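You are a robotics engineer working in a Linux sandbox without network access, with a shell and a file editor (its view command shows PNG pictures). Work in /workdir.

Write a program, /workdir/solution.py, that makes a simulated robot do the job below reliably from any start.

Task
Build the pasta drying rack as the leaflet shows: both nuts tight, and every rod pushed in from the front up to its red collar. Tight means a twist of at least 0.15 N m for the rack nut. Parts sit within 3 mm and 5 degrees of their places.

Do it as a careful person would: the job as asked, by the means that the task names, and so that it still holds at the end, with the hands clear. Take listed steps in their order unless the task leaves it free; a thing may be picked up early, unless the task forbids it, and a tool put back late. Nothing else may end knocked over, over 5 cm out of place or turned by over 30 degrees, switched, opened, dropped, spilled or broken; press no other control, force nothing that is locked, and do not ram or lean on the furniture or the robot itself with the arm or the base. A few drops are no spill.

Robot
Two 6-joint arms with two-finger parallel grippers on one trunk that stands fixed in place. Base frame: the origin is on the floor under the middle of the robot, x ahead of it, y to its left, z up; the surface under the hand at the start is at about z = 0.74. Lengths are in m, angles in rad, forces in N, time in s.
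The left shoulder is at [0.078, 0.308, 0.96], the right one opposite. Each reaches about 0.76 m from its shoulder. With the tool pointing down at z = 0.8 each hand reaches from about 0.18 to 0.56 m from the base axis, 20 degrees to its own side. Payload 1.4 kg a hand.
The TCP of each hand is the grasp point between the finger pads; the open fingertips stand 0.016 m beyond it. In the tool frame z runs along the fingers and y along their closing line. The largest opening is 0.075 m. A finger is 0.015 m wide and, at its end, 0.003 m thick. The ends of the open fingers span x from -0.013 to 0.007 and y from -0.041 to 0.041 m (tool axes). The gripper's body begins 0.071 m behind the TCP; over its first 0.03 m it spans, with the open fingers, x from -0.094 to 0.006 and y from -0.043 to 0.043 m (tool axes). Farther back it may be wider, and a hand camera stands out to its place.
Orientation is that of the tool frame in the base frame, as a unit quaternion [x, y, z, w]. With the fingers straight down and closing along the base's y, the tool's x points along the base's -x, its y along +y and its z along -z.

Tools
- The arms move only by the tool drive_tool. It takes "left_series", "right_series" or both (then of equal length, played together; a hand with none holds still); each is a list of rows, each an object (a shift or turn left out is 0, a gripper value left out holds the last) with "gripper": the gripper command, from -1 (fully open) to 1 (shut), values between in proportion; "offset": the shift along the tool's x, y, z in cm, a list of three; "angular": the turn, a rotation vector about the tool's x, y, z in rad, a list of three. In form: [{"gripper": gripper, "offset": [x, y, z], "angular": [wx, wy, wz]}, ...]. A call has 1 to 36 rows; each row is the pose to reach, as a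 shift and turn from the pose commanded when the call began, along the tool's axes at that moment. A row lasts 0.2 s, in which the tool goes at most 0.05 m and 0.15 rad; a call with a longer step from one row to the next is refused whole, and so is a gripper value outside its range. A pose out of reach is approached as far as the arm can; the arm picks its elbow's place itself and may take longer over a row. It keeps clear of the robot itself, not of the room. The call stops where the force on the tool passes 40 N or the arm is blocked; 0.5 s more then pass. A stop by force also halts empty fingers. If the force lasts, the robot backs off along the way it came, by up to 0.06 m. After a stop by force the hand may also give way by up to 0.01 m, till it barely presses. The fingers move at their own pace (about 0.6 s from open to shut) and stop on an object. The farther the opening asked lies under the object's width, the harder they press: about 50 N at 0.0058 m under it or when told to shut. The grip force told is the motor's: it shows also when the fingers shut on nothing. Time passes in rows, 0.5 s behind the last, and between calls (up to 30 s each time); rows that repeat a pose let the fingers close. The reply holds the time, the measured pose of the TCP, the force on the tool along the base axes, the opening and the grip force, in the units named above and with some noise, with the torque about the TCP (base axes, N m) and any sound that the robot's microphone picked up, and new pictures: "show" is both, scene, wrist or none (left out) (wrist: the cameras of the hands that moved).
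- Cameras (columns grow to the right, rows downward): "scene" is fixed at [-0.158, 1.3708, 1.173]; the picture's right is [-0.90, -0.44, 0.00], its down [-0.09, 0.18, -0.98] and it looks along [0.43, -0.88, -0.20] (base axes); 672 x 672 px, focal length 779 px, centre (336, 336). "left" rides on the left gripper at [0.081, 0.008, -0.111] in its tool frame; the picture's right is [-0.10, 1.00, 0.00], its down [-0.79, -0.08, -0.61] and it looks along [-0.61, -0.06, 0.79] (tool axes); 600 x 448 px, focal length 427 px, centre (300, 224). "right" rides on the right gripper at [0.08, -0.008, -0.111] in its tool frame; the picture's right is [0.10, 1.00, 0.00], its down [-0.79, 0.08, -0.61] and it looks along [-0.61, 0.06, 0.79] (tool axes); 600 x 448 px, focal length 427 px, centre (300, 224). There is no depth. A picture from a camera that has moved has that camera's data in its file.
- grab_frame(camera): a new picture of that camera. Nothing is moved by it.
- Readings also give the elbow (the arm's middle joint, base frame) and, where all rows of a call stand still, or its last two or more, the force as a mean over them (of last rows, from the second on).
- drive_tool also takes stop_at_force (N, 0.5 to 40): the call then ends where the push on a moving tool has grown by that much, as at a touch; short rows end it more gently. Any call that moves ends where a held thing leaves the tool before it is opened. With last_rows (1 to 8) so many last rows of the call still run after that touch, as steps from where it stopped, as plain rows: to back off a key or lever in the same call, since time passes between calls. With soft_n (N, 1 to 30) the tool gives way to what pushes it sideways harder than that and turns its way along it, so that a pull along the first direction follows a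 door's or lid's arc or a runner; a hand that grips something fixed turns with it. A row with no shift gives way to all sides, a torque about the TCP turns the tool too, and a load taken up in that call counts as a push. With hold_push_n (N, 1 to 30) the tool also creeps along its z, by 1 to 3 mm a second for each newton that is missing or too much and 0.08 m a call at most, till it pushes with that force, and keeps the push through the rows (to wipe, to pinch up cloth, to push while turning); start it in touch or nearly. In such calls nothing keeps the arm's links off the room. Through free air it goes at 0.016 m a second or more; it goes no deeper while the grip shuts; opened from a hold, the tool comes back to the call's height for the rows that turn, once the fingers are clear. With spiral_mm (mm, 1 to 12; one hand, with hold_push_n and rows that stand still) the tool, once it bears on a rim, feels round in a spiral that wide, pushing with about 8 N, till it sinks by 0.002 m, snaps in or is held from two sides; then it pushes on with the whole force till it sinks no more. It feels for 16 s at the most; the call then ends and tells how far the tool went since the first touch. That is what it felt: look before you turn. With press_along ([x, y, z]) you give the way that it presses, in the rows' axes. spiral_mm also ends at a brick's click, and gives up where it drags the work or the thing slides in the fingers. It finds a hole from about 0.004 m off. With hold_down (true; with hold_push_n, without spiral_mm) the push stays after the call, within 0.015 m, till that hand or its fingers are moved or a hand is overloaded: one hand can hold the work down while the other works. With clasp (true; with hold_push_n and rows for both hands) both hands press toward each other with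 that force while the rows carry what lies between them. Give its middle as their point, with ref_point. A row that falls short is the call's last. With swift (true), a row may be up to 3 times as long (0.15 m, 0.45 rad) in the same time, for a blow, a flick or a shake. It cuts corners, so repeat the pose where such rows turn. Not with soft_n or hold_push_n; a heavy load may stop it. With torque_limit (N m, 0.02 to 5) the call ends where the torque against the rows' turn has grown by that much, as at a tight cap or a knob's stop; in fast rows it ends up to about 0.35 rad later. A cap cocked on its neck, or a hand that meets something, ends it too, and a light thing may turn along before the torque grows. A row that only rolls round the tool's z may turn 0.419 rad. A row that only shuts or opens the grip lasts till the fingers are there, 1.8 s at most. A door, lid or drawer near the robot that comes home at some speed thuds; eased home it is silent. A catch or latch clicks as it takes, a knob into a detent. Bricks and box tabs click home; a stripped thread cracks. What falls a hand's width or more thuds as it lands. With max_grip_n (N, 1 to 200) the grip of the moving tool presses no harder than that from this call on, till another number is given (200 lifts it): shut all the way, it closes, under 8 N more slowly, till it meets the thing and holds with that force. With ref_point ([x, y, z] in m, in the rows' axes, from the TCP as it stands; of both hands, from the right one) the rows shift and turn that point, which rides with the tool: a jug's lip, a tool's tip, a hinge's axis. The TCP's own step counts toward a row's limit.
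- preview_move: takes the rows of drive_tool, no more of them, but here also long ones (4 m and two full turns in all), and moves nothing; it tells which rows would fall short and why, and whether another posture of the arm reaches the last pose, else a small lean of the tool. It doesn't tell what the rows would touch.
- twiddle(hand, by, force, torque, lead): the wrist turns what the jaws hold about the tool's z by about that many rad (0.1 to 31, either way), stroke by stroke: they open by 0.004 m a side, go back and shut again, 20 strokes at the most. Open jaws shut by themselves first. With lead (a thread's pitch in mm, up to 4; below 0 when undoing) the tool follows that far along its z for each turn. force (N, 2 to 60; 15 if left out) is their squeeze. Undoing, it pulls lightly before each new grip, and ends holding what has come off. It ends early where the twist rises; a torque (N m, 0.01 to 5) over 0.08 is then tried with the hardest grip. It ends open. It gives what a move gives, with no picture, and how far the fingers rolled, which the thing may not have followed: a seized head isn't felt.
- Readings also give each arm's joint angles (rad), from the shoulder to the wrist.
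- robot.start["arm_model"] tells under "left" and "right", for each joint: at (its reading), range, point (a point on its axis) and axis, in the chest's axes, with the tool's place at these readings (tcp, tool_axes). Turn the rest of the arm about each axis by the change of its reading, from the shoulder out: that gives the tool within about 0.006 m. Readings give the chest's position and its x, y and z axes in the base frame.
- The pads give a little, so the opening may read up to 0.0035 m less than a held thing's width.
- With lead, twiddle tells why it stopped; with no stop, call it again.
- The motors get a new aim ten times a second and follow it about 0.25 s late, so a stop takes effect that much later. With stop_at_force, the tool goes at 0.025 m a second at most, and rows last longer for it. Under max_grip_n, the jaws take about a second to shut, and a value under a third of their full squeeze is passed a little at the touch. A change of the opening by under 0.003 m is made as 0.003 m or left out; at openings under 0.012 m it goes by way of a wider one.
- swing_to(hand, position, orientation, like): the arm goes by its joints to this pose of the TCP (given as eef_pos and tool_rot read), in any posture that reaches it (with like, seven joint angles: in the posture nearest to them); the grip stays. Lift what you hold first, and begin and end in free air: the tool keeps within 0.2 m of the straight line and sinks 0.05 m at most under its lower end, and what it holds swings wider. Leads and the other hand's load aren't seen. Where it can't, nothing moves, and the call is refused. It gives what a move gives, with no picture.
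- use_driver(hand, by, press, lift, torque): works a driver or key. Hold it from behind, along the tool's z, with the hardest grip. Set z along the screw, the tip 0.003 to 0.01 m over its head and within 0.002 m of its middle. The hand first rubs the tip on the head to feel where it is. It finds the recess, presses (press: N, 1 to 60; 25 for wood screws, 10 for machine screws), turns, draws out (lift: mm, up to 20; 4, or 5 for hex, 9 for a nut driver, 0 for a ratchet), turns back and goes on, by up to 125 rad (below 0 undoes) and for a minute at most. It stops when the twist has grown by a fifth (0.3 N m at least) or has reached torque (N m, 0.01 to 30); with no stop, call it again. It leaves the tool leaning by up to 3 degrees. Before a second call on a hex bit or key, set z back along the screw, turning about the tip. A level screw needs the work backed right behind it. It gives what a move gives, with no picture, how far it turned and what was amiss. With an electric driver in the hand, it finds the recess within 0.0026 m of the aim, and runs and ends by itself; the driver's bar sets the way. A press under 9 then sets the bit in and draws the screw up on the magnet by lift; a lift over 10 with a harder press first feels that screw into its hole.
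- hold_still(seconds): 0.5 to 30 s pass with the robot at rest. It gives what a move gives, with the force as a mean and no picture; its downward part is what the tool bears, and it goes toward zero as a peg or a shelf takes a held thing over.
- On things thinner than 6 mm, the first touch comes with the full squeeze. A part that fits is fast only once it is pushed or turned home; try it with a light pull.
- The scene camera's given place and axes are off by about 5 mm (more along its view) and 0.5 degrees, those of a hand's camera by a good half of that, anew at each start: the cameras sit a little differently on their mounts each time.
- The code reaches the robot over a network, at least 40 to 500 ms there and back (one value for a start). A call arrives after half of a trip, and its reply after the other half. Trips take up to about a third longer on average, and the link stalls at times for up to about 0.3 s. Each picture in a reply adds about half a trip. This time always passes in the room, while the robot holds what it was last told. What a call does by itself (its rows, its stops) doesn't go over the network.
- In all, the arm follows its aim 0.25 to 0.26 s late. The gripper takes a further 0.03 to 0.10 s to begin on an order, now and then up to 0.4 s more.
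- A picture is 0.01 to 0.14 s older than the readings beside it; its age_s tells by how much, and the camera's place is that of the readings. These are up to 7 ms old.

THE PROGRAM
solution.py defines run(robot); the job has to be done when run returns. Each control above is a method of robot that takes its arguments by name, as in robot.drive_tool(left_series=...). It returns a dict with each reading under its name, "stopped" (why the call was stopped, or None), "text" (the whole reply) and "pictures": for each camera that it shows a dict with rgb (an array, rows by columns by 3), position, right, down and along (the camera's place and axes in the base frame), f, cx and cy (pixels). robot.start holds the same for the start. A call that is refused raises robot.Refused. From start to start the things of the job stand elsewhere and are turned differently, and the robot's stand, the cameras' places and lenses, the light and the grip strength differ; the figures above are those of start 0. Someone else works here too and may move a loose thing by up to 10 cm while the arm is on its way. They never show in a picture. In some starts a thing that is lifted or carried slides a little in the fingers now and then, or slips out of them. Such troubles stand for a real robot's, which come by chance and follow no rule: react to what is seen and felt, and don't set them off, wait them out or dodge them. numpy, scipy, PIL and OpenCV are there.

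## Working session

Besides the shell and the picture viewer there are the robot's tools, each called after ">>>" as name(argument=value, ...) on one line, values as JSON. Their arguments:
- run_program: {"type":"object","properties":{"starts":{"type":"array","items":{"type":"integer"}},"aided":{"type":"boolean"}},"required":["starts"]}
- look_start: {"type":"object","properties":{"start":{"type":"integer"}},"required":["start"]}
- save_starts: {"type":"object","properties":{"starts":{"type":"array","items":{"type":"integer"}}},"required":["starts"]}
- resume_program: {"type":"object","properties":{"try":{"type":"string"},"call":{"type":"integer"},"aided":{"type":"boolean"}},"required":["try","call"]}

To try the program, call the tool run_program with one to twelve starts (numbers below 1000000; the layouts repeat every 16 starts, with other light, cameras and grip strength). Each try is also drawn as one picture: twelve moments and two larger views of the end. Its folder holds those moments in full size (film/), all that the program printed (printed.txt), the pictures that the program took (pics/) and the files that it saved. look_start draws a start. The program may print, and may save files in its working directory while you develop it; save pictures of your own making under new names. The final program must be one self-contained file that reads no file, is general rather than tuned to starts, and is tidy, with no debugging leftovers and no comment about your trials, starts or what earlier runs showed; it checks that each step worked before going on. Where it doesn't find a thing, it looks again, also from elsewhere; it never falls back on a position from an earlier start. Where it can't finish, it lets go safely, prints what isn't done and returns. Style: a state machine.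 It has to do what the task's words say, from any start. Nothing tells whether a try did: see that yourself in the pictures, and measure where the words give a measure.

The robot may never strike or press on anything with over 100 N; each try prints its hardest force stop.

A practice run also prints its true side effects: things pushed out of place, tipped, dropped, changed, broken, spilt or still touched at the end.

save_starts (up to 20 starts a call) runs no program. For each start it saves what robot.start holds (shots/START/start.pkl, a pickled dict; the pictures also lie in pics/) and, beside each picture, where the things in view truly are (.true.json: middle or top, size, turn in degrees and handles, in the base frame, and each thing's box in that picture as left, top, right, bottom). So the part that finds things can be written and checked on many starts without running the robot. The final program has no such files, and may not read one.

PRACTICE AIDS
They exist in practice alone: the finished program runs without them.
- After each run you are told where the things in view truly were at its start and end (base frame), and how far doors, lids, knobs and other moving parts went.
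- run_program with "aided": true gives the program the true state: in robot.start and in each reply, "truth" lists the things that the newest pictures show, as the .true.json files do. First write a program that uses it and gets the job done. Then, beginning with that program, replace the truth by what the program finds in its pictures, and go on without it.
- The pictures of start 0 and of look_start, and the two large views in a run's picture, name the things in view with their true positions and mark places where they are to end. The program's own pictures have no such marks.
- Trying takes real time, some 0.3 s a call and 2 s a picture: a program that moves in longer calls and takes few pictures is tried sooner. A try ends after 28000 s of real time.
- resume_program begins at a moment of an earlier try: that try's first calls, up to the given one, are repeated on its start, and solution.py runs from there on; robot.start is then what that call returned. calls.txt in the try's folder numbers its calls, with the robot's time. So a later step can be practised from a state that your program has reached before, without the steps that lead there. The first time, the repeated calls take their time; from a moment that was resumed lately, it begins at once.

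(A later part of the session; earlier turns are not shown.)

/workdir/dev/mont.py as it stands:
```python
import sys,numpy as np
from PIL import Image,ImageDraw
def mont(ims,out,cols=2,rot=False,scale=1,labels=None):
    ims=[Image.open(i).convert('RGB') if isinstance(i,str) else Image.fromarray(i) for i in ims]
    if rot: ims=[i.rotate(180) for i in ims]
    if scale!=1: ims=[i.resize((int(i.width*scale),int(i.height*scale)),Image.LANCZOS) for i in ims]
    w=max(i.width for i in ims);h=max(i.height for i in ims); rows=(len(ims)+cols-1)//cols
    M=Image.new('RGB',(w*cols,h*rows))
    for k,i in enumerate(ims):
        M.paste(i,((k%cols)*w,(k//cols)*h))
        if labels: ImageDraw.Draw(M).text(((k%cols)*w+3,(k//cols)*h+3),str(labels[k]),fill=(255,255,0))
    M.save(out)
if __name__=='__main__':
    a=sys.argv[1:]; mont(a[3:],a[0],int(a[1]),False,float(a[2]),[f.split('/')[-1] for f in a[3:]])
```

View /workdir/runs/033_start92/film.png

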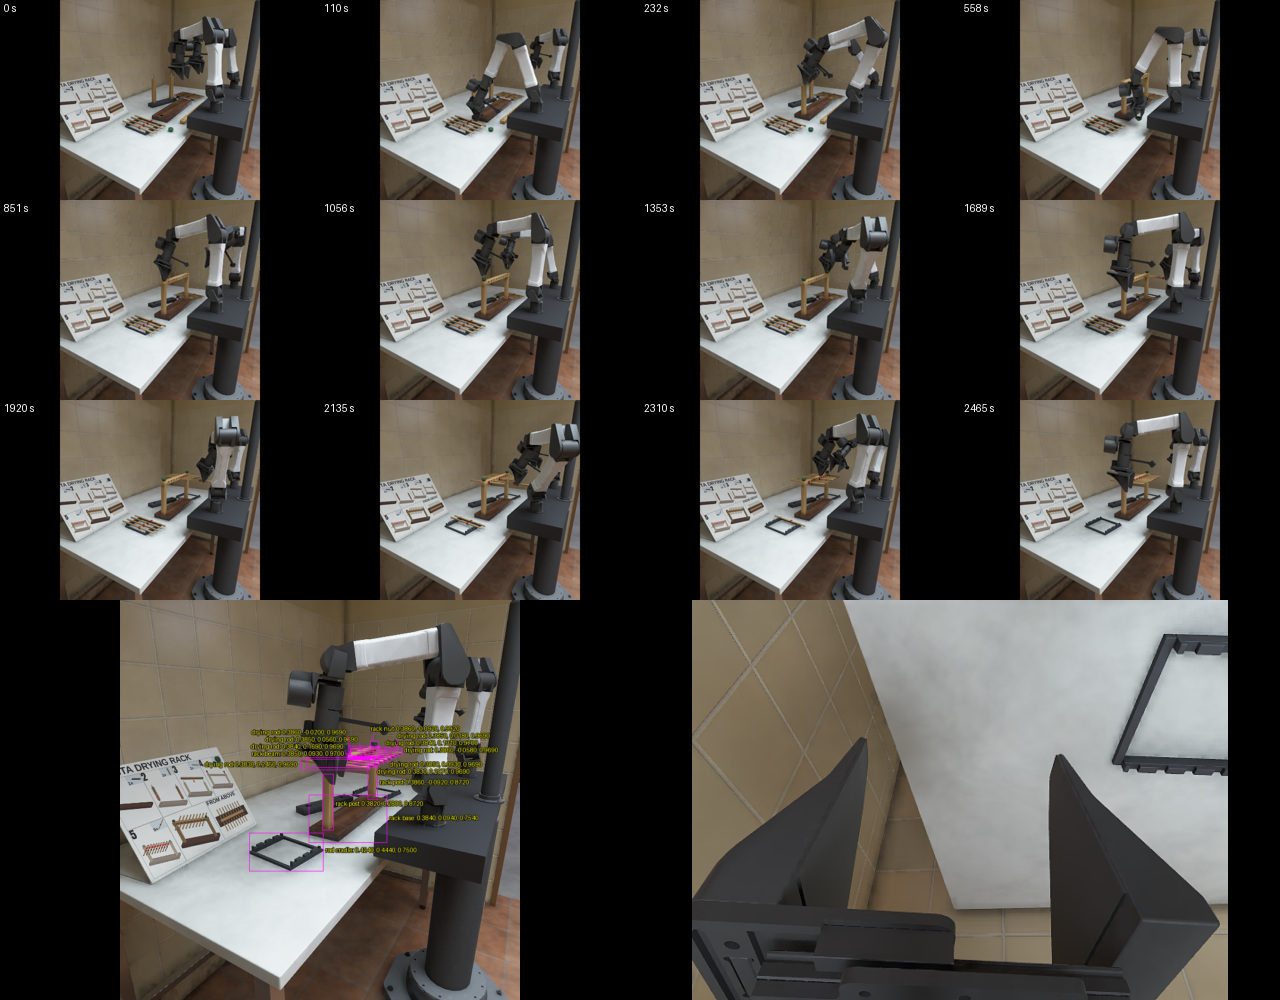

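>>> run_program(starts=[96,99,100,101,102,104,105,106,107,109,110,111], aided=true)

```text
start 96: the program ran to its end; ended at 2076 s after 1013 calls; force stops 0; side effects: none; picture: runs/034_start96/film.png
truly, at the start (base frame, m): rack base middle [0.381, -0.014, 0.754], turned 89.0 degrees; rack post middle [0.501, 0.163, 0.87], turned -69.0 degrees; rack post middle [0.567, -0.005, 0.87], turned -69.0 degrees; rack beam middle [0.259, 0.018, 0.752], turned -95.0 degrees; drying rod middle [0.492, 0.373, 0.759], turned -105.0 degrees; drying rod middle [0.483, 0.339, 0.759], turned -105.0 degrees; drying rod middle [0.475, 0.308, 0.759], turned -105.0 degrees; drying rod middle [0.466, 0.276, 0.759], turned -105.0 degrees; drying rod middle [0.433, -0.31, 0.759], turned -105.0 degrees; drying rod middle [0.425, -0.342, 0.759], turned -105.0 degrees; drying rod middle [0.416, -0.374, 0.759], turned -105.0 degrees; drying rod middle [0.407, -0.406, 0.759], turned -105.0 degrees; drying rod middle [0.398, -0.439, 0.759], turned -105.0 degrees; rack nut middle [0.253, 0.316, 0.75], turned -93.0 degrees; rod cradle middle [0.479, 0.324, 0.75], turned -105.0 degrees; rod cradle middle [0.416, -0.374, 0.75], turned -105.0 degrees
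truly, at the end (base frame, m): rack base middle [0.381, -0.014, 0.754], turned 89.0 degrees; rack post middle [0.383, 0.172, 0.872], turned -2.0 degrees; rack post middle [0.379, -0.199, 0.872], turned -2.0 degrees; rack beam middle [0.382, -0.014, 0.97], turned -91.0 degrees; drying rod middle [0.384, 0.138, 0.97], turned -91.0 degrees; drying rod middle [0.383, 0.1, 0.97], turned -90.0 degrees; drying rod middle [0.383, 0.062, 0.97], turned -91.0 degrees; drying rod middle [0.382, 0.024, 0.97], turned -91.0 degrees; drying rod middle [0.382, -0.014, 0.97], turned -91.0 degrees; drying rod middle [0.381, -0.052, 0.97], turned -91.0 degrees; drying rod middle [0.381, -0.09, 0.97], turned -91.0 degrees; drying rod middle [0.38, -0.128, 0.97], turned -91.0 degrees; drying rod middle [0.38, -0.166, 0.97], turned -91.0 degrees; rack nut middle [0.384, 0.172, 0.992], turned -177.0 degrees; rack nut middle [0.379, -0.199, 0.992], turned -164.0 degrees; rod cradle middle [0.417, -0.376, 0.75], turned -105.0 degrees
The rack is built.

start 99: the program ran to its end; ended at 2449 s after 1093 calls; force stops 0; side effects: none; picture: runs/034_start99/film.png
truly, at the start (base frame, m): rack base middle [0.475, 0.031, 0.754], turned -89.0 degrees; rack post middle [0.674, 0.164, 0.87], turned -108.0 degrees; rack post middle [0.62, -0.007, 0.87], turned -108.0 degrees; rack beam middle [0.368, 0.031, 0.752], turned -85.0 degrees; drying rod middle [0.548, 0.418, 0.759], turned -90.0 degrees; drying rod middle [0.548, 0.384, 0.759], turned -90.0 degrees; drying rod middle [0.548, 0.351, 0.759], turned -90.0 degrees; drying rod middle [0.548, 0.318, 0.759], turned -90.0 degrees; drying rod middle [0.487, -0.255, 0.759], turned -82.0 degrees; drying rod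 middle [0.492, -0.288, 0.759], turned -82.0 degrees; drying rod middle [0.496, -0.321, 0.759], turned -82.0 degrees; drying rod middle [0.501, -0.353, 0.759], turned -82.0 degrees; drying rod middle [0.505, -0.387, 0.759], turned -82.0 degrees; rack nut middle [0.329, 0.3, 0.75], turned -79.0 degrees; rack nut middle [0.313, -0.265, 0.75], turned -97.0 degrees; rod cradle middle [0.496, -0.321, 0.75], turned -82.0 degrees
truly, at the end (base frame, m): rack base middle [0.475, 0.031, 0.754], turned -89.0 degrees; rack post middle [0.473, 0.217, 0.872], turned -91.0 degrees; rack post middle [0.478, -0.155, 0.872], turned 179.0 degrees; rack beam middle [0.475, 0.031, 0.97], turned 91.0 degrees; drying rod middle [0.473, 0.183, 0.97], turned -89.0 degrees; drying rod middle [0.474, 0.145, 0.97], turned -89.0 degrees; drying rod middle [0.474, 0.107, 0.97], turned -89.0 degrees; drying rod middle [0.475, 0.069, 0.97], turned -89.0 degrees; drying rod middle [0.475, 0.031, 0.97], turned -89.0 degrees; drying rod middle [0.476, -0.007, 0.97], turned -89.0 degrees; drying rod middle [0.476, -0.045, 0.97], turned -89.0 degrees; drying rod middle [0.477, -0.083, 0.97], turned -89.0 degrees; drying rod middle [0.477, -0.121, 0.97], turned -89.0 degrees; rack nut middle [0.473, 0.217, 0.992], turned -134.0 degrees; rod cradle middle [0.5, -0.32, 0.75], turned -82.0 degrees; rod cradle middle [0.548, 0.365, 0.75], turned -90.0 degrees
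NUT: the nut is not where it was
The rack is built.

start 100: the program ran to its end; ended at 382 s after 179 calls; force stops 0; side effects: none; picture: runs/034_start100/film.png
truly, at the start (base frame, m): rack base middle [0.47, 0.021, 0.754], turned -85.0 degrees; rack post middle [0.682, 0.083, 0.87], turned -113.0 degrees; rack post middle [0.611, -0.083, 0.87], turned -113.0 degrees; rack beam middle [0.323, 0.028, 0.752], turned 95.0 degrees; drying rod middle [0.522, 0.4, 0.759], turned -94.0 degrees; drying rod middle [0.52, 0.366, 0.759], turned -94.0 degrees; drying rod middle [0.518, 0.333, 0.759], turned -94.0 degrees; drying rod middle [0.515, 0.3, 0.759], turned -94.0 degrees; drying rod middle [0.474, -0.314, 0.759], turned -91.0 degrees; drying rod middle [0.474, -0.347, 0.759], turned -91.0 degrees; drying rod middle [0.473, -0.38, 0.759], turned -91.0 degrees; drying rod middle [0.472, -0.413, 0.759], turned -91.0 degrees; drying rod middle [0.471, -0.447, 0.759], turned -91.0 degrees; rack nut middle [0.344, 0.312, 0.75], turned -88.0 degrees; rack nut middle [0.389, -0.234, 0.75], turned 46.0 degrees; rod cradle middle [0.519, 0.35, 0.75], turned -94.0 degrees
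truly, at the end (base frame, m): rack base middle [0.47, 0.021, 0.754], turned -85.0 degrees; rack post middle [0.664, 0.261, 0.753], turned 159.0 degrees; rack beam middle [0.323, 0.028, 0.752], turned 95.0 degrees; drying rod middle [0.522, 0.4, 0.759], turned -94.0 degrees; drying rod middle [0.52, 0.366, 0.759], turned -94.0 degrees; drying rod middle [0.518, 0.333, 0.759], turned -94.0 degrees; drying rod middle [0.515, 0.3, 0.759], turned -94.0 degrees; drying rod middle [0.474, -0.314, 0.759], turned -91.0 degrees; drying rod middle [0.474, -0.347, 0.759], turned -91.0 degrees; drying rod middle [0.473, -0.38, 0.759], turned -91.0 degrees; drying rod middle [0.472, -0.413, 0.759], turned -91.0 degrees; drying rod middle [0.471, -0.447, 0.759], turned -91.0 degrees; rack nut middle [0.344, 0.312, 0.75], turned -88.0 degrees; rack nut middle [0.389, -0.234, 0.75], turned 46.0 degrees; rod cradle middle [0.473, -0.381, 0.75], turned -91.0 degrees; rod cradle middle [0.519, 0.35, 0.75], turned -94.0 degrees
POST: the post cannot be lined up
RECOVER: the post is not to be made out in the hand
RECOVER: the post is not to be made out in the hand
RECOVER: the post is not to be made out in the hand
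RECOVER: the post is not to be made out in the hand
RECOVER: the post is not to be made out in the hand
RECOVER: the post is not to be made out in the hand
Not done: 2 x post, 1 x beam, 2 x nut, 9 x rod

start 101: the program ran to its end; ended at 2347 s after 1243 calls; force stops 0; side effects: none; picture: runs/034_start101/film.png
truly, at the start (base frame, m): rack base middle [0.368, 0.14, 0.754], turned -90.0 degrees; rack post middle [0.587, 0.223, 0.87], turned -107.0 degrees; rack post middle [0.534, 0.051, 0.87], turned -107.0 degrees; rack beam middle [0.243, 0.123, 0.752], turned -100.0 degrees; drying rod middle [0.369, 0.548, 0.759], turned -79.0 degrees; drying rod middle [0.376, 0.514, 0.759], turned -79.0 degrees; drying rod middle [0.382, 0.482, 0.759], turned -79.0 degrees; drying rod middle [0.388, 0.449, 0.759], turned -79.0 degrees; drying rod middle [0.439, -0.142, 0.759], turned -106.0 degrees; drying rod middle [0.43, -0.173, 0.759], turned -106.0 degrees; drying rod middle [0.421, -0.205, 0.759], turned -106.0 degrees; drying rod middle [0.413, -0.237, 0.759], turned -106.0 degrees; drying rod middle [0.403, -0.27, 0.759], turned -106.0 degrees; rack nut middle [0.198, 0.451, 0.75], turned -92.0 degrees; rack nut middle [0.251, -0.18, 0.75], turned -77.0 degrees; rod cradle middle [0.421, -0.206, 0.75], turned -106.0 degrees
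truly, at the end (base frame, m): rack base middle [0.386, 0.14, 0.754], turned -92.0 degrees; rack post middle [0.394, 0.326, 0.872], turned -93.0 degrees; rack post middle [0.381, -0.046, 0.872], turned 87.0 degrees; rack beam middle [0.389, 0.14, 0.97], turned 88.0 degrees; drying rod middle [0.393, 0.292, 0.97], turned -92.0 degrees; drying rod middle [0.392, 0.254, 0.97], turned -92.0 degrees; drying rod middle [0.391, 0.216, 0.97], turned -92.0 degrees; drying rod middle [0.39, 0.178, 0.97], turned -92.0 degrees; drying rod middle [0.389, 0.14, 0.97], turned -92.0 degrees; drying rod middle [0.387, 0.102, 0.97], turned -92.0 degrees; drying rod middle [0.386, 0.064, 0.97], turned -92.0 degrees; drying rod middle [0.385, 0.026, 0.97], turned -92.0 degrees; drying rod middle [0.384, -0.012, 0.97], turned -92.0 degrees; rack nut middle [0.395, 0.326, 0.992], turned -68.0 degrees; rod cradle middle [0.385, 0.5, 0.75], turned -80.0 degrees; rod cradle middle [0.423, -0.208, 0.75], turned -105.0 degrees
POST: the post slipped out of the left hand
PRESS: a rod does not go in up to its collar
PRESS: a rod does not go in up to its collar
PRESS: a rod does not go in up to its collar
The rack is built.

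start 102: the program ran to its end; ended at 2001 s after 1014 calls; force stops 0; side effects: none; picture: runs/034_start102/film.png
truly, at the start (base frame, m): rack base middle [0.395, 0.039, 0.754], turned -92.0 degrees; rack post middle [0.513, 0.151, 0.87], turned -88.0 degrees; rack post middle [0.519, -0.029, 0.87], turned -88.0 degrees; rack beam middle [0.263, 0.085, 0.752], turned -101.0 degrees; drying rod middle [0.367, 0.463, 0.759], turned -73.0 degrees; drying rod middle [0.377, 0.43, 0.759], turned -73.0 degrees; drying rod middle [0.387, 0.399, 0.759], turned -73.0 degrees; drying rod middle [0.397, 0.367, 0.759], turned -73.0 degrees; drying rod middle [0.415, -0.256, 0.759], turned -92.0 degrees; drying rod middle [0.414, -0.289, 0.759], turned -92.0 degrees; drying rod middle [0.413, -0.322, 0.759], turned -92.0 degrees; drying rod middle [0.412, -0.355, 0.759], turned -92.0 degrees; drying rod middle [0.411, -0.389, 0.759], turned -92.0 degrees; rack nut middle [0.227, 0.335, 0.75], turned -93.0 degrees; rack nut middle [0.279, -0.17, 0.75], turned -102.0 degrees; rod cradle middle [0.413, -0.322, 0.75], turned -92.0 degrees
truly, at the end (base frame, m): rack base middle [0.395, 0.039, 0.754], turned -92.0 degrees; rack post middle [0.4, 0.224, 0.872], turned -93.0 degrees; rack post middle [0.389, -0.147, 0.872], turned -3.0 degrees; rack beam middle [0.395, 0.039, 0.97], turned -92.0 degrees; drying rod middle [0.399, 0.19, 0.97], turned -92.0 degrees; drying rod middle [0.398, 0.153, 0.97], turned -92.0 degrees; drying rod middle [0.397, 0.115, 0.97], turned -91.0 degrees; drying rod middle [0.396, 0.077, 0.97], turned -92.0 degrees; drying rod middle [0.395, 0.039, 0.97], turned -92.0 degrees; drying rod middle [0.394, 0.001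, 0.97], turned -92.0 degrees; drying rod middle [0.393, -0.037, 0.97], turned -92.0 degrees; drying rod middle [0.391, -0.075, 0.97], turned -92.0 degrees; drying rod middle [0.39, -0.113, 0.97], turned -92.0 degrees; rack nut middle [0.4, 0.224, 0.992], turned -174.0 degrees; rod cradle middle [0.384, 0.418, 0.75], turned -73.0 degrees; rod cradle middle [0.413, -0.322, 0.75], turned -92.0 degrees
The rack is built.

start 104: the program ran to its end; ended at 2299 s after 1030 calls; force stops 0; side effects: none; picture: runs/034_start104/film.png
truly, at the start (base frame, m): rack base middle [0.392, 0.006, 0.754], turned -86.0 degrees; rack post middle [0.542, 0.054, 0.87], turned -86.0 degrees; rack post middle [0.553, -0.126, 0.87], turned -86.0 degrees; rack beam middle [0.246, 0.007, 0.752], turned -90.0 degrees; drying rod middle [0.476, 0.424, 0.759], turned -84.0 degrees; drying rod middle [0.479, 0.39, 0.759], turned -84.0 degrees; drying rod middle [0.482, 0.357, 0.759], turned -84.0 degrees; drying rod middle [0.486, 0.325, 0.759], turned -84.0 degrees; drying rod middle [0.5, -0.274, 0.759], turned -107.0 degrees; drying rod middle [0.49, -0.306, 0.759], turned -107.0 degrees; drying rod middle [0.481, -0.337, 0.759], turned -107.0 degrees; drying rod middle [0.471, -0.369, 0.759], turned -107.0 degrees; drying rod middle [0.461, -0.402, 0.759], turned -107.0 degrees; rack nut middle [0.291, 0.293, 0.75], turned -115.0 degrees; rack nut middle [0.266, -0.25, 0.75], turned -114.0 degrees; post rest middle [0.548, -0.036, 0.753], turned -86.0 degrees
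truly, at the end (base frame, m): rack base middle [0.392, 0.006, 0.754], turned -86.0 degrees; rack post middle [0.378, 0.191, 0.872], turned -177.0 degrees; rack post middle [0.406, -0.179, 0.872], turned -87.0 degrees; rack beam middle [0.392, 0.006, 0.97], turned -86.0 degrees; drying rod middle [0.381, 0.157, 0.97], turned -86.0 degrees; drying rod middle [0.384, 0.119, 0.97], turned -86.0 degrees; drying rod middle [0.386, 0.081, 0.97], turned -86.0 degrees; drying rod middle [0.389, 0.044, 0.97], turned -86.0 degrees; drying rod middle [0.392, 0.006, 0.97], turned -86.0 degrees; drying rod middle [0.395, -0.032, 0.97], turned -86.0 degrees; drying rod middle [0.398, -0.07, 0.97], turned -86.0 degrees; drying rod middle [0.401, -0.108, 0.97], turned -86.0 degrees; drying rod middle [0.403, -0.146, 0.97], turned -86.0 degrees; rack nut middle [0.378, 0.191, 0.992], turned -179.0 degrees; rack nut middle [0.406, -0.179, 0.992], turned -160.0 degrees; rod cradle middle [0.482, 0.374, 0.75], turned -85.0 degrees
BEAM: the left arm finds no way to a pose
The rack is built.

start 105: the program ran to its end; ended at 598 s after 265 calls; force stops 0; side effects: rack post0 is still touched; picture: runs/034_start105/film.png
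truly, at the start (base frame, m): rack base middle [0.442, 0.152, 0.754], turned 94.0 degrees; rack post middle [0.648, 0.208, 0.87], turned -110.0 degrees; rack post middle [0.587, 0.039, 0.87], turned -110.0 degrees; rack beam middle [0.303, 0.15, 0.752], turned -91.0 degrees; drying rod middle [0.457, 0.555, 0.759], turned -80.0 degrees; drying rod middle [0.463, 0.521, 0.759], turned -80.0 degrees; drying rod middle [0.469, 0.489, 0.759], turned -80.0 degrees; drying rod middle [0.475, 0.457, 0.759], turned -80.0 degrees; drying rod middle [0.487, -0.14, 0.759], turned -101.0 degrees; drying rod middle [0.48, -0.173, 0.759], turned -101.0 degrees; drying rod middle [0.474, -0.205, 0.759], turned -101.0 degrees; drying rod middle [0.468, -0.238, 0.759], turned -101.0 degrees; drying rod middle [0.462, -0.271, 0.759], turned -101.0 degrees; rack nut middle [0.288, 0.45, 0.75], turned -78.0 degrees; rack nut middle [0.297, -0.151, 0.75], turned -102.0 degrees; rod cradle middle [0.474, -0.206, 0.75], turned -101.0 degrees
truly, at the end (base frame, m): rack base middle [0.442, 0.152, 0.754], turned 95.0 degrees; rack post middle [0.366, 0.337, 0.868], turned -87.0 degrees; rack post middle [0.587, 0.039, 0.87], turned -110.0 degrees; rack beam middle [0.296, 0.15, 0.752], turned -88.0 degrees; drying rod middle [0.457, 0.555, 0.759], turned -80.0 degrees; drying rod middle [0.463, 0.521, 0.759], turned -80.0 degrees; drying rod middle [0.469, 0.489, 0.759], turned -80.0 degrees; drying rod middle [0.475, 0.457, 0.759], turned -80.0 degrees; drying rod middle [0.487, -0.14, 0.759], turned -101.0 degrees; drying rod middle [0.48, -0.173, 0.759], turned -101.0 degrees; drying rod middle [0.474, -0.205, 0.759], turned -101.0 degrees; drying rod middle [0.468, -0.238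, 0.759], turned -101.0 degrees; drying rod middle [0.462, -0.271, 0.759], turned -101.0 degrees; rack nut middle [0.288, 0.45, 0.75], turned -78.0 degrees; rack nut middle [0.297, -0.151, 0.75], turned -102.0 degrees; rod cradle middle [0.466, 0.506, 0.75], turned -80.0 degrees
POST: the post cannot be lined up
POST: the post cannot be lined up
POST: the post cannot be lined up
POST: the post cannot be lined up
POST: the post cannot be lined up
RECOVER: the post is not to be made out in the hand
RECOVER: the post is not to be made out in the hand
Not done: 2 x post, 1 x beam, 2 x nut, 9 x rod

start 106: the program ran to its end; ended at 2010 s after 1046 calls; force stops 0; side effects: none; picture: runs/034_start106/film.png
truly, at the start (base frame, m): rack base middle [0.474, 0.03, 0.754], turned -89.0 degrees; rack post middle [0.643, 0.094, 0.87], turned -100.0 degrees; rack post middle [0.611, -0.084, 0.87], turned -100.0 degrees; rack beam middle [0.373, -0.021, 0.752], turned -91.0 degrees; drying rod middle [0.532, 0.418, 0.759], turned -89.0 degrees; drying rod middle [0.533, 0.384, 0.759], turned -89.0 degrees; drying rod middle [0.534, 0.351, 0.759], turned -89.0 degrees; drying rod middle [0.534, 0.318, 0.759], turned -89.0 degrees; drying rod middle [0.584, -0.284, 0.759], turned -101.0 degrees; drying rod middle [0.578, -0.316, 0.759], turned -101.0 degrees; drying rod middle [0.571, -0.349, 0.759], turned -101.0 degrees; drying rod middle [0.565, -0.381, 0.759], turned -101.0 degrees; drying rod middle [0.559, -0.415, 0.759], turned -101.0 degrees; rack nut middle [0.375, 0.22, 0.75], turned 28.0 degrees; rack nut middle [0.375, -0.291, 0.75], turned 158.0 degrees; rod cradle middle [0.533, 0.368, 0.75], turned -89.0 degrees
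truly, at the end (base frame, m): rack base middle [0.474, 0.03, 0.754], turned -89.0 degrees; rack post middle [0.47, 0.216, 0.872], turned -90.0 degrees; rack beam middle [0.475, 0.029, 0.97], turned -89.0 degrees; drying rod middle [0.471, 0.181, 0.97], turned -89.0 degrees; drying rod middle [0.472, 0.143, 0.97], turned -89.0 degrees; drying rod middle [0.473, 0.105, 0.97], turned -89.0 degrees; drying rod middle [0.474, 0.067, 0.97], turned -89.0 degrees; drying rod middle [0.474, 0.029, 0.97], turned -89.0 degrees; drying rod middle [0.475, -0.009, 0.97], turned -89.0 degrees; drying rod middle [0.476, -0.047, 0.97], turned -89.0 degrees; drying rod middle [0.477, -0.085, 0.97], turned -89.0 degrees; drying rod middle [0.478, -0.123, 0.97], turned -89.0 degrees; rack nut middle [0.47, 0.216, 0.992], turned 32.0 degrees; rack nut middle [0.479, -0.156, 0.992], turned 174.0 degrees; rod cradle middle [0.535, 0.371, 0.75], turned -89.0 degrees; rod cradle middle [0.571, -0.349, 0.75], turned -101.0 degrees
The rack is built.

start 107: the program ran to its end; ended at 1994 s after 1021 calls; force stops 0; side effects: none; picture: runs/034_start107/film.png
truly, at the start (base frame, m): rack base middle [0.471, 0.001, 0.754], turned -88.0 degrees; rack post middle [0.679, 0.055, 0.87], turned -106.0 degrees; rack post middle [0.629, -0.118, 0.87], turned -106.0 degrees; rack beam middle [0.345, -0.023, 0.752], turned -98.0 degrees; drying rod middle [0.552, 0.382, 0.759], turned -103.0 degrees; drying rod middle [0.544, 0.349, 0.759], turned -103.0 degrees; drying rod middle [0.537, 0.316, 0.759], turned -103.0 degrees; drying rod middle [0.529, 0.284, 0.759], turned -103.0 degrees; drying rod middle [0.538, -0.284, 0.759], turned -71.0 degrees; drying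 rod middle [0.549, -0.315, 0.759], turned -71.0 degrees; drying rod middle [0.559, -0.347, 0.759], turned -71.0 degrees; drying rod middle [0.57, -0.378, 0.759], turned -71.0 degrees; drying rod middle [0.582, -0.41, 0.759], turned -71.0 degrees; rack nut middle [0.315, 0.245, 0.75], turned 73.0 degrees; rack nut middle [0.361, -0.328, 0.75], turned -60.0 degrees; rod cradle middle [0.541, 0.333, 0.75], turned -103.0 degrees
truly, at the end (base frame, m): rack base middle [0.471, 0.001, 0.754], turned -88.0 degrees; rack post middle [0.463, 0.187, 0.872], turned -90.0 degrees; rack post middle [0.478, -0.185, 0.872], turned -90.0 degrees; rack beam middle [0.471, 0.001, 0.97], turned 92.0 degrees; drying rod middle [0.464, 0.153, 0.97], turned -88.0 degrees; drying rod middle [0.466, 0.115, 0.97], turned -88.0 degrees; drying rod middle [0.467, 0.077, 0.97], turned -88.0 degrees; drying rod middle [0.469, 0.039, 0.97], turned -88.0 degrees; drying rod middle [0.47, 0.001, 0.97], turned -88.0 degrees; drying rod middle [0.472, -0.037, 0.97], turned -88.0 degrees; drying rod middle [0.474, -0.075, 0.97], turned -88.0 degrees; drying rod middle [0.475, -0.112, 0.97], turned -88.0 degrees; drying rod middle [0.477, -0.15, 0.97], turned -88.0 degrees; rack nut middle [0.463, 0.187, 0.992], turned 15.0 degrees; rack nut middle [0.478, -0.185, 0.992], turned -26.0 degrees; rod cradle middle [0.541, 0.332, 0.75], turned -103.0 degrees
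The rack is built.

start 109: the program ran to its end; ended at 2261 s after 1036 calls; force stops 0; side effects: none; picture: runs/034_start109/film.png
truly, at the start (base frame, m): rack base middle [0.373, 0.001, 0.754], turned -87.0 degrees; rack post middle [0.55, 0.02, 0.87], turned -92.0 degrees; rack post middle [0.542, -0.16, 0.87], turned -92.0 degrees; rack beam middle [0.229, 0.007, 0.752], turned -90.0 degrees; drying rod middle [0.431, 0.431, 0.759], turned -108.0 degrees; drying rod middle [0.421, 0.399, 0.759], turned -108.0 degrees; drying rod middle [0.41, 0.367, 0.759], turned -108.0 degrees; drying rod middle [0.4, 0.336, 0.759], turned -108.0 degrees; drying rod middle [0.394, -0.281, 0.759], turned -91.0 degrees; drying rod middle [0.394, -0.314, 0.759], turned -91.0 degrees; drying rod middle [0.393, -0.347, 0.759], turned -91.0 degrees; drying rod middle [0.393, -0.38, 0.759], turned -91.0 degrees; drying rod middle [0.392, -0.414, 0.759], turned -91.0 degrees; rack nut middle [0.234, 0.292, 0.75], turned -71.0 degrees; rod cradle middle [0.416, 0.384, 0.75], turned -108.0 degrees; rod cradle middle [0.393, -0.348, 0.75], turned -91.0 degrees
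truly, at the end (base frame, m): rack base middle [0.373, 0.001, 0.754], turned -87.0 degrees; rack post middle [0.364, 0.186, 0.872], turned -179.0 degrees; rack post middle [0.383, -0.185, 0.872], turned -89.0 degrees; rack beam middle [0.373, 0.0, 0.97], turned -87.0 degrees; drying rod middle [0.366, 0.152, 0.97], turned -87.0 degrees; drying rod middle [0.368, 0.114, 0.97], turned -87.0 degrees; drying rod middle [0.37, 0.076, 0.97], turned -87.0 degrees; drying rod middle [0.371, 0.038, 0.97], turned -87.0 degrees; drying rod middle [0.373, 0.0, 0.97], turned -87.0 degrees; drying rod middle [0.375, -0.038, 0.97], turned -87.0 degrees; drying rod middle [0.377, -0.076, 0.97], turned -87.0 degrees; drying rod middle [0.379, -0.114, 0.97], turned -87.0 degrees; drying rod middle [0.381, -0.152, 0.97], turned -87.0 degrees; rack nut middle [0.364, 0.186, 0.992], turned -97.0 degrees; rack nut middle [0.383, -0.185, 0.992], turned -158.0 degrees; rod cradle middle [0.417, 0.385, 0.75], turned -108.0 degrees
The rack is built.

start 110: the program ran to its end; ended at 2138 s after 1280 calls; force stops 0; side effects: none; picture: runs/034_start110/film.png
truly, at the start (base frame, m): rack base middle [0.498, 0.167, 0.754], turned -91.0 degrees; rack post middle [0.649, 0.161, 0.87], turned -96.0 degrees; rack post middle [0.631, -0.018, 0.87], turned -96.0 degrees; rack beam middle [0.337, 0.121, 0.752], turned -97.0 degrees; drying rod middle [0.541, 0.564, 0.759], turned -82.0 degrees; drying rod middle [0.545, 0.53, 0.759], turned -82.0 degrees; drying rod middle [0.55, 0.497, 0.759], turned -82.0 degrees; drying rod middle [0.554, 0.464, 0.759], turned -82.0 degrees; drying rod middle [0.574, -0.164, 0.759], turned -111.0 degrees; drying rod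 middle [0.562, -0.195, 0.759], turned -111.0 degrees; drying rod middle [0.55, -0.226, 0.759], turned -111.0 degrees; drying rod middle [0.538, -0.256, 0.759], turned -111.0 degrees; drying rod middle [0.526, -0.288, 0.759], turned -111.0 degrees; rack nut middle [0.386, 0.42, 0.75], turned -89.0 degrees; rack nut middle [0.41, -0.14, 0.75], turned -98.0 degrees; rod cradle middle [0.55, -0.226, 0.75], turned -111.0 degrees
truly, at the end (base frame, m): rack base middle [0.499, 0.132, 0.754], turned -92.0 degrees; rack post middle [0.504, 0.318, 0.872], turned -93.0 degrees; rack post middle [0.493, -0.053, 0.872], turned -93.0 degrees; rack beam middle [0.499, 0.133, 0.97], turned 88.0 degrees; drying rod middle [0.504, 0.284, 0.97], turned -92.0 degrees; drying rod middle [0.502, 0.246, 0.97], turned -92.0 degrees; drying rod middle [0.501, 0.208, 0.97], turned -92.0 degrees; drying rod middle [0.5, 0.171, 0.97], turned -92.0 degrees; drying rod middle [0.499, 0.133, 0.97], turned -92.0 degrees; drying rod middle [0.498, 0.095, 0.97], turned -92.0 degrees; drying rod middle [0.497, 0.057, 0.97], turned -92.0 degrees; drying rod middle [0.496, 0.019, 0.97], turned -92.0 degrees; drying rod middle [0.495, -0.019, 0.97], turned -91.0 degrees; rack nut middle [0.504, 0.318, 0.992], turned -72.0 degrees; rack nut middle [0.493, -0.053, 0.992], turned -65.0 degrees; rod cradle middle [0.551, 0.513, 0.75], turned -85.0 degrees
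The rack is built.

start 111: the program ran to its end; ended at 2196 s after 1134 calls; force stops 0; side effects: none; picture: runs/034_start111/film.png
truly, at the start (base frame, m): rack base middle [0.508, -0.013, 0.754], turned -89.0 degrees; rack post middle [0.616, 0.11, 0.87], turned -89.0 degrees; rack post middle [0.619, -0.07, 0.87], turned -89.0 degrees; rack beam middle [0.356, -0.005, 0.752], turned -95.0 degrees; drying rod middle [0.575, 0.41, 0.759], turned -104.0 degrees; drying rod middle [0.567, 0.377, 0.759], turned -104.0 degrees; drying rod middle [0.558, 0.345, 0.759], turned -104.0 degrees; drying rod middle [0.55, 0.313, 0.759], turned -104.0 degrees; drying rod middle [0.578, -0.313, 0.759], turned -100.0 degrees; drying rod middle [0.573, -0.346, 0.759], turned -100.0 degrees; drying rod middle [0.567, -0.378, 0.759], turned -100.0 degrees; drying rod middle [0.561, -0.411, 0.759], turned -100.0 degrees; drying rod middle [0.555, -0.445, 0.759], turned -100.0 degrees; rack nut middle [0.373, 0.258, 0.75], turned -109.0 degrees; rack nut middle [0.353, -0.294, 0.75], turned -152.0 degrees; rod cradle middle [0.563, 0.362, 0.75], turned -104.0 degrees
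truly, at the end (base frame, m): rack base middle [0.508, -0.013, 0.754], turned -89.0 degrees; rack post middle [0.504, 0.173, 0.872], turned -91.0 degrees; rack post middle [0.511, -0.199, 0.872], turned -91.0 degrees; rack beam middle [0.508, -0.013, 0.97], turned -89.0 degrees; drying rod middle [0.504, 0.139, 0.969], turned -89.0 degrees; drying rod middle [0.505, 0.101, 0.969], turned -89.0 degrees; drying rod middle [0.506, 0.063, 0.969], turned -89.0 degrees; drying rod middle [0.507, 0.025, 0.97], turned -88.0 degrees; drying rod middle [0.508, -0.013, 0.97], turned -89.0 degrees; drying rod middle [0.508, -0.051, 0.97], turned -89.0 degrees; drying rod middle [0.509, -0.089, 0.97], turned -89.0 degrees; drying rod middle [0.51, -0.127, 0.97], turned -89.0 degrees; drying rod middle [0.511, -0.165, 0.97], turned -89.0 degrees; rack nut middle [0.504, 0.173, 0.992], turned -111.0 degrees; rack nut middle [0.511, -0.199, 0.992], turned -149.0 degrees; rod cradle middle [0.567, -0.38, 0.75], turned -100.0 degrees
The rack is built.
```

```bash
cd /workdir; for s in 100 105; do awk '/===== POST/{f=1} /===== RECOVER/{if(f&&n++>0)exit} f' runs/034_start$s/dbg.txt | cut -c1-175 | head -44; echo; done
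```

```text
===== POST call 39 t 65.7
pick post left cost 0.60 [  0.   0. 160.] 62.0
  pic 1 c42 left jump [ 0.4  1.4 -0.9] [0.07 0.08 0.04] 0.1s post:21/21/21
confirm post (21, 21, 21)
  pic 2 c44 left jump [-0.1 -0.1  0.1] [-0.03 -0.01  0.01] 0.1s post:36/36/37
confirm post (36, 36, 37)
grasp post left width 25.4 miss [ 0.2 -0.6  0.7]
  pic 3 c51 left jump [ 0. -0.  0.] [0. 0. 0.] 0.3s post:22/23/23
      held post est-true [0.1 1.  2.8] true [0.681, 0.083, 0.898] -113.0 1 inhand [139.9   0.5  73.6] [-0.02 -0.07  0.15]
  pic 4 c53 left jump [-0.  0. -0.] [ 0. -0. -0.] 0.2s post:22/22/22
      held post est-true [-2.2  0.2  0.8] true [0.454, 0.206, 0.904] -86.0 1 inhand [139.8   0.6  73.7] [-0.01 -0.07  0.21]
  pic 5 c54 scene jump [ 0.1  0.8 -1. ] [-0.09  0.04  0.01] 0.5s base:35/45/49 beam:110/129/132 rest:6/55/77 post:0/4/16,5/49/87 nut:0/28/28,0/26/29
      held post est-true [-2.2  0.2  0.8] true [0.454, 0.206, 0.904] -86.0 1 inhand [139.7   0.6  74.2] [-0.01 -0.26  0.21]
  pic 6 c55 right jump [ 0.  -0.2 -0.4] [-0.03 -0.07  0.01] 0.1s nut:1/1/1
      held post est-true [-2.2  0.2  0.9] true [0.454, 0.206, 0.904] -86.0 1 inhand [139.7   0.6  74.2] [-0.01 -0.26  0.21]
  pic 7 c56 left jump [ 0. -0. -0.] [-0. -0. -0.] 0.1s post:22/22/22
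      held post est-true [-2.3  0.2  0.7] true [0.454, 0.206, 0.904] -86.0 1 inhand [139.7   0.6  74.1] [ 0.04 -0.22  0.24]
recovered post [-20.3  -3.   -5.8] [-0.31  1.74 -0.12] (66, 109, 116) from (27, 71, 109)
recovered post [-20.   -3.    9.6] [-0.3   1.79 -0.09] (73, 96, 106) from (66, 109, 116)
recovered post [-19.3  -3.   22. ] [-0.32  1.53 -0.08] (78, 90, 102) from (73, 96, 106)
doubts [4.3]
watch right off -1.28 rise 10 0.05
  pic 8 c58 right jump [0.4 0.3 1.3] [ 0.17 -0.05  0.04] 1.0s base:55/59/59 beam:2/4/4 post:1/57/62 nut:23/25/28
      held post est-true [32.9  7.7 24. ] true [0.453, 0.206, 0.903] -86.0 1 inhand [104.8   4.8  92.1] [-0.3   1.46 -0.04]
  pic 9 c59 right jump [ 0.1 -0.   0. ] [ 0.    0.01 -0.  ] 1.0s base:56/59/59 beam:1/3/3 post:1/58/62 nut:23/25/28
      held post est-true [32.6  7.7 23.9] true [0.453, 0.206, 0.903] -86.0 1 inhand [105.2   4.8  91.6] [-0.3   1.63 -0.04]
  pic 10 c60 scene jump [-0.9  0.3 -0.1] [ 0.01 -0.05  0.  ] 0.3s base:19/36/39 beam:87/97/100 rest:5/48/61 post:0/97/97 nut:0/28/28,0/25/29
      held post est-true [32.7  7.7 23.9] true [0.453, 0.206, 0.903] -86.0 1 inhand [105.2   4.8  91.6] [-0.3   1.62 -0.04]
  pic 11 c61 left jump [-0. -0.  0.] [-0. -0.  0.] 0.4s post:0/15/39
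      held post est-true [32.8  7.4 23.1] true [0.453, 0.206, 0.903] -86.0 1 inhand [105.6   4.8  91.7] [-0.31  1.73 -0.03]
doubts [3.3]
watch right off 30.32 rise 10 0.11
  pic 12 c63 right jump [-0.1 -0.3 -0.4] [-0.05  0.08 -0.  ] 0.4s base:37/42/44 beam:22/22/22 rest:18/18/18 post:1/36/68 nut:22/24/27
      held post est-true [32.3  8.2 23.1] true [0.453, 0.205, 0.903] -86.0 1 inhand [105.5   4.8  91.9] [-0.31  1.67 -0.03]
  pic 13 c64 right jump [ 0.  -0.1 -0. ] [ 0.01 -0.    0.01] 0.3s base:36/42/44 beam:22/22/22 rest:18/18/18 post:1/36/68 nut:22/24/27
      held post est-true [32.3  8.2 23. ] true [0.453, 0.205, 0.903] -86.0 1 inhand [105.7   4.8  91.9] [-0.31  1.71 -0.03]
  pic 14 c65 scene jump [-0.8  0.   0. ] [ 0.02 -0.05  0.  ] 0.3s base:35/52/52 beam:74/85/85 rest:7/60/77 post:4/4/26,0/98/98 nut:0/25/29
      held post est-true [32.4  8.2 23. ] true [0.453, 0.205, 0.903] -86.0 1 inhand [105.7   4.8  91.9] [-0.31  1.7  -0.03]
  pic 15 c66 left jump [-0. -0.  0.] [ 0. -0.  0.] 0.2s post:0/15/39
      held post est-true [32.6  8.5 22.6] true [0.453, 0.205, 0.903] -86.0 1 inhand [105.7   4.8  91.9] [-0.31  1.72 -0.04]
doubts [5.]
watch right off -32.05 rise 10 0.05
  pic 16 c68 right jump [ 0.2 -0.1 -0. ] [-0.04 -0.02 -0.03] 0.9s base:51/59/60 beam:12/14/14 post:1/44/49 nut:23/24/27
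      held post est-true [32.6  8.5 22.7] true [0.453, 0.205, 0.903] -86.0 1 inhand [105.6   4.8  92.1] [-0.31  1.63 -0.04]

===== POST call 41 t 107.9
pick post left cost 0.20 [  0.   0. 165.] 47.0
  pic 2 c44 left jump [ 0.1  0.2 -0.5] [-0.01  0.08  0.01] 0.2s post:43/43/43
confirm post (43, 43, 43)
  pic 3 c46 left jump [ 0. -0.  0.] [-0. -0. -0.] 0.1s post:30/30/30
confirm post (30, 30, 30)
grasp post left width 25.3 miss [-0.5  0.6 -0.6]
  pic 4 c50 left jump [-0. -0.  0.] [0.   0.   0.01] 0.3s post:23/23/23
      held post est-true [-0.2  1.   1.1] true [0.649, 0.209, 0.906] -110.0 1 inhand [121.6  -0.9 112.1] [ 0.37  0.3  -0.29]
  pic 5 c52 left jump [-0.  -0.2 -0. ] [-0.03  0.01 -0.04] 0.2s rest:28/28/28 post:22/22/23
      held post est-true [-1.3  0.3  0.2] true [0.426, 0.335, 0.905] -86.0 0 inhand [121.8  -0.9 111.9] [ 0.4  0.4 -0.3]
  pic 6 c53 scene jump [ 0.3 -0.1  7.2] [0.11 0.41 0.13] 0.5s base:25/47/55 beam:105/129/132 rest:2/58/77 post:0/8/8,2/54/90 nut:2/22/25,0/22/27
      held post est-true [-1.4  0.3  0.3] true [0.426, 0.335, 0.905] -86.0 0 inhand [121.7  -0.9 112. ] [ 0.43  0.31 -0.27]
  pic 7 c54 right jump [-0.5  0.3 -1.3] [ 0.11 -0.24  0.01] 0.1s 
      held post est-true [-1.3  0.3  0.4] true [0.426, 0.335, 0.905] -86.0 0 inhand [121.6  -0.9 112. ] [ 0.42  0.31 -0.27]
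  pic 8 c55 left jump [ 0. -0. -0.] [-0.  0. -0.] 0.1s rest:28/28/28 post:22/22/23
      held post est-true [-0.4  0.4  0.2] true [0.425, 0.335, 0.905] -86.0 0 inhand [121.7  -0.9 112. ] [ 0.43  0.34 -0.27]
recovered post [-12.2  -1.6  -0.8] [-0.08  0.38 -0.01] (73, 117, 118) from (24, 76, 113)
recovered post [-11.7  -1.7   6.8] [-0.11  0.17  0.02] (78, 112, 115) from (73, 117, 118)
recovered post [-11.6  -1.6  15. ] [-0.11  0.12  0.02] (80, 103, 109) from (78, 112, 115)
recovered post [-12.1  -1.5  22.4] [-0.07  0.49  0.  ] (87, 99, 106) from (80, 103, 109)
doubts [3.8]
watch right off -5.28 rise 10 0.05
  pic 9 c58 right jump [-0.9  0.3 -0.2] [0.02 0.14 0.03] 1.1s base:39/40/40 beam:11/24/27 post:0/25/60 nut:0/28/28
      held post est-true [20.3  3.2 23.3] true [0.425, 0.336, 0.904] -86.0 0 inhand [ 91.4   1.5 111.5] [ 0.18  0.87 -0.38]
  pic 10 c59 right jump [ 0.1 -0.   0. ] [-0.    0.01 -0.  ] 1.2s base:39/40/40 beam:10/26/27 post:0/24/60 nut:0/27/27
      held post est-true [20.3  3.2 23.3] true [0.425, 0.336, 0.904] -86.0 0 inhand [ 91.4   1.5 111.5] [ 0.18  0.87 -0.39]
  pic 11 c60 scene jump [0.  0.  1.5] [0.03 0.06 0.  ] 0.4s base:8/20/20 beam:102/129/132 rest:2/65/71 post:0/0/8,2/92/95 nut:3/23/25,0/27/27
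      held post est-true [20.7  3.2 23.6] true [0.425, 0.336, 0.904] -86.0 0 inhand [ 90.6   1.5 112.1] [ 0.18  0.58 -0.38]
  pic 12 c61 left jump [-0.2  0.4 -0. ] [-0.   -0.01 -0.01] 0.2s rest:29/29/29 post:10/13/28
      held post est-true [21.1  3.  23.1] true [0.425, 0.336, 0.904] -86.0 0 inhand [ 90.4   0.8 112.3] [ 0.3   0.67 -0.41]
doubts [4.1]
watch right off 38.82 rise 10 0.05
  pic 13 c63 right jump [-0.  -0.5 -0.6] [-0.14  0.11  0.01] 1.0s base:39/40/40 beam:5/5/5 post:1/23/58 nut:0/25/25
      held post est-true [20.7  2.8 23.8] true [0.424, 0.336, 0.904] -86.0 0 inhand [ 90.7   0.8 112.1] [ 0.29  0.74 -0.41]
  pic 14 c64 right jump [ 0. -0. -0.] [0.   0.   0.01] 0.8s base:40/40/40 beam:5/5/5 post:1/25/58 nut:0/25/25
      held post est-true [20.6  2.8 23.8] true [0.424, 0.336, 0.904] -86.0 0 inhand [ 90.9   0.8 111.9] [ 0.29  0.81 -0.41]
  pic 15 c65 scene jump [0.  0.  0.6] [0.01 0.02 0.  ] 0.4s base:11/31/31 beam:100/127/130 rest:4/77/80 post:0/0/8,1/90/95 nut:2/22/25,0/27/27
      held post est-true [20.6  2.8 23.7] true [0.424, 0.336, 0.904] -86.0 0 inhand [ 91.    0.8 111.9] [ 0.29  0.84 -0.41]
  pic 16 c66 left jump [-0. -0.  0.] [ 0. -0.  0.] 0.1s rest:29/29/29 post:10/14/29
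      held post est-true [20.6  3.  23.4] true [0.424, 0.336, 0.904] -86.0 0 inhand [ 91.    0.8 111.9] [ 0.29  0.87 -0.4 ]
doubts [3.4]
watch right off -36.04 rise 10 0.05
  pic 17 c68 right jump [0.4 0.1 0.6] [ 0.08 -0.04 -0.03] 1.1s base:59/60/60 beam:20/28/28 post:1/18/30 nut:0/29/29
```

```bash
cd /workdir; for r in runs/034_* runs/030_* runs/027_*; do echo $(basename $r) $(grep -m1 " scene jump" $r/dbg.txt | cut -d']' -f3 | cut -c7-120); done; sed -n 1,60p runs/034_start100/dbg.txt | grep -v "admit rod" | head -20 | cut -c1-160; python3 dev/mont.py /tmp/m.png 2 1.1 runs/034_start100/fit/005.jpg runs/034_start105/fit/006.jpg
```

```text
034_start100 base:35/45/49 beam:110/129/132 rest:6/55/77 post:0/4/16,5/49/87 nut:0/28/28,0/26/29
034_start101 base:54/54/54 beam:127/127/127 rest:83/83/83 post:85/85/85,93/94/94 nut:22/22/22,28/28/28
034_start102 base:54/58/59 beam:113/113/113 rest:78/79/79 post:75/78/82,80/82/94 nut:24/28/28,22/26/26
034_start104 base:43/49/52 beam:84/86/86 rest:89/91/93 post:66/71/90,81/85/87 nut:23/28/28,5/9/9
034_start105 base:25/47/55 beam:105/129/132 rest:2/58/77 post:0/8/8,2/54/90 nut:2/22/25,0/22/27
034_start106 base:128/132/132 beam:66/66/66 rest:89/92/92 post:78/84/95,28/36/45 nut:16/17/17,24/27/27
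034_start107 base:130/132/132 beam:67/67/67 rest:89/90/90 post:84/87/94,40/41/48 nut:24/26/26,27/27/27
034_start109 base:58/60/61 beam:66/66/66 rest:69/69/69 post:66/66/88,31/31/31 nut:5/5/5,22/26/26
034_start110 base:12/15/15 beam:119/125/125 rest:13/14/14 post:10/12/31,33/34/34 nut:22/25/25,26/27/27
034_start111 base:60/66/66 beam:82/82/82 rest:39/39/39 post:78/79/88,56/56/56 nut:26/30/30
034_start96 base:60/63/64 beam:73/73/73 rest:52/52/52 post:84/85/91,52/52/52 nut:23/27/27
034_start99 base:61/63/65 beam:131/132/132 rest:73/73/73 post:54/54/54,40/53/90 nut:24/29/29,22/27/27
030_start103 base:59/63/63 beam:53/58/59 rest:60/64/65 post:76/76/92,56/56/63 nut:13/13/13
030_start92 base:26/27/33 beam:22/22/22 rest:21/21/21 post:28/28/38,1/1/1 nut:24/27/27
030_start97 base:47/50/51 beam:70/70/70 rest:93/94/94 post:93/94/94,82/84/94 nut:18/21/21,21/25/25
030_start98 base:44/48/49 beam:70/70/70 rest:90/91/91 post:80/81/95,77/78/92 nut:25/29/29,21/24/25
027_start74 base:62/71/72 beam:132/132/132 rest:47/47/47 post:9/9/9,60/60/82 nut:25/28/28,15/19/19
027_start75 base:51/56/56 beam:131/132/132 rest:82/82/82 post:49/49/81,59/61/89 nut:28/28/28,22/25/25
027_start76 base:39/41/41 beam:49/49/49 rest:25/25/25 post:59/60/60 nut:28/28/28
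027_start77 base:50/51/51 rest:51/51/51 post:94/94/94
027_start78 base:51/52/52 beam:132/132/132 rest:49/50/50 post:53/54/54,7/7/7 nut:28/28/28,29/29/29
027_start79 base:59/62/63 beam:130/132/132 rest:49/50/50 post:72/72/90 nut:18/20/20,22/27/27
027_start80 base:64/65/65 beam:67/67/67 rest:92/94/94 post:82/83/92,90/93/94 nut:1/2/2,24/27/27
027_start81 base:54/56/56 beam:70/70/70 rest:91/93/93 post:93/94/94,84/84/92 nut:27/28/28,18/19/19
027_start82 base:52/60/60 beam:132/132/132 rest:71/73/73 post:61/61/92,39/39/41 nut:24/26/26,24/27/27
027_start83 base:39/48/48 beam:132/132/132 rest:77/78/78 post:25/25/25,63/63/89 nut:24/27/27,25/28/28
027_start85 base:58/58/58 beam:27/27/27 rest:84/85/85 post:27/27/27,86/86/86 nut:18/29/29
027_start87 base:59/60/62 beam:128/132/132 rest:79/81/82 post:77/80/96,77/78/78 nut:26/30/30,21/24/26
===== SURVEY call 0 t 0.0
seat left [ 1.1 -0.2 -1.8  1.7  0.  -2.4] Tally(matched=69, expected=69, visible=72)
seat right [-3.6  1.9 -1.2 -0.9 -3.4  1.2] Tally(matched=68, expected=68, visible=72)
base 0.8856665786045292 [0.445 0.01 ]
admit post [613.2 -76.3 766.6] [-0. -0.  1.] (581, 748, 748)
admit post [682.5  90.  766.7] [-0.  0.  1.] (500, 762, 770)
admit rest [649.5   6.8 753.1] [-0.39 -0.92  0.  ] (726, 760, 765)
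admit beam [323.8  32.4 752. ] [-0.1  1.   0. ] (701, 886, 888)
admit nut [ 392.5 -229.5  740. ] [-0. -0.  1.] (116, 153, 155)
admit nut [343.3 316.5 740. ] [-0. -0.  1.] (111, 154, 161)
===== SHIFT call 39 t 65.7
strain 0.0
===== POST call 39 t 65.7
pick post left cost 0.60 [  0.   0. 160.] 62.0
  pic 1 c42 left jump [ 0.4  1.4 -0.9] [0.07 0.08 0.04] 0.1s post:21/21/21
confirm post (21, 21, 21)
  pic 2 c44 left jump [-0.1 -0.1  0.1] [-0.03 -0.01  0.01] 0.1s post:36/36/37
confirm post (36, 36, 37)
grasp post left width 25.4 miss [ 0.2 -0.6  0.7]
  pic 3 c51 left jump [ 0. -0.  0.] [0. 0. 0.] 0.3s post:22/23/23
```

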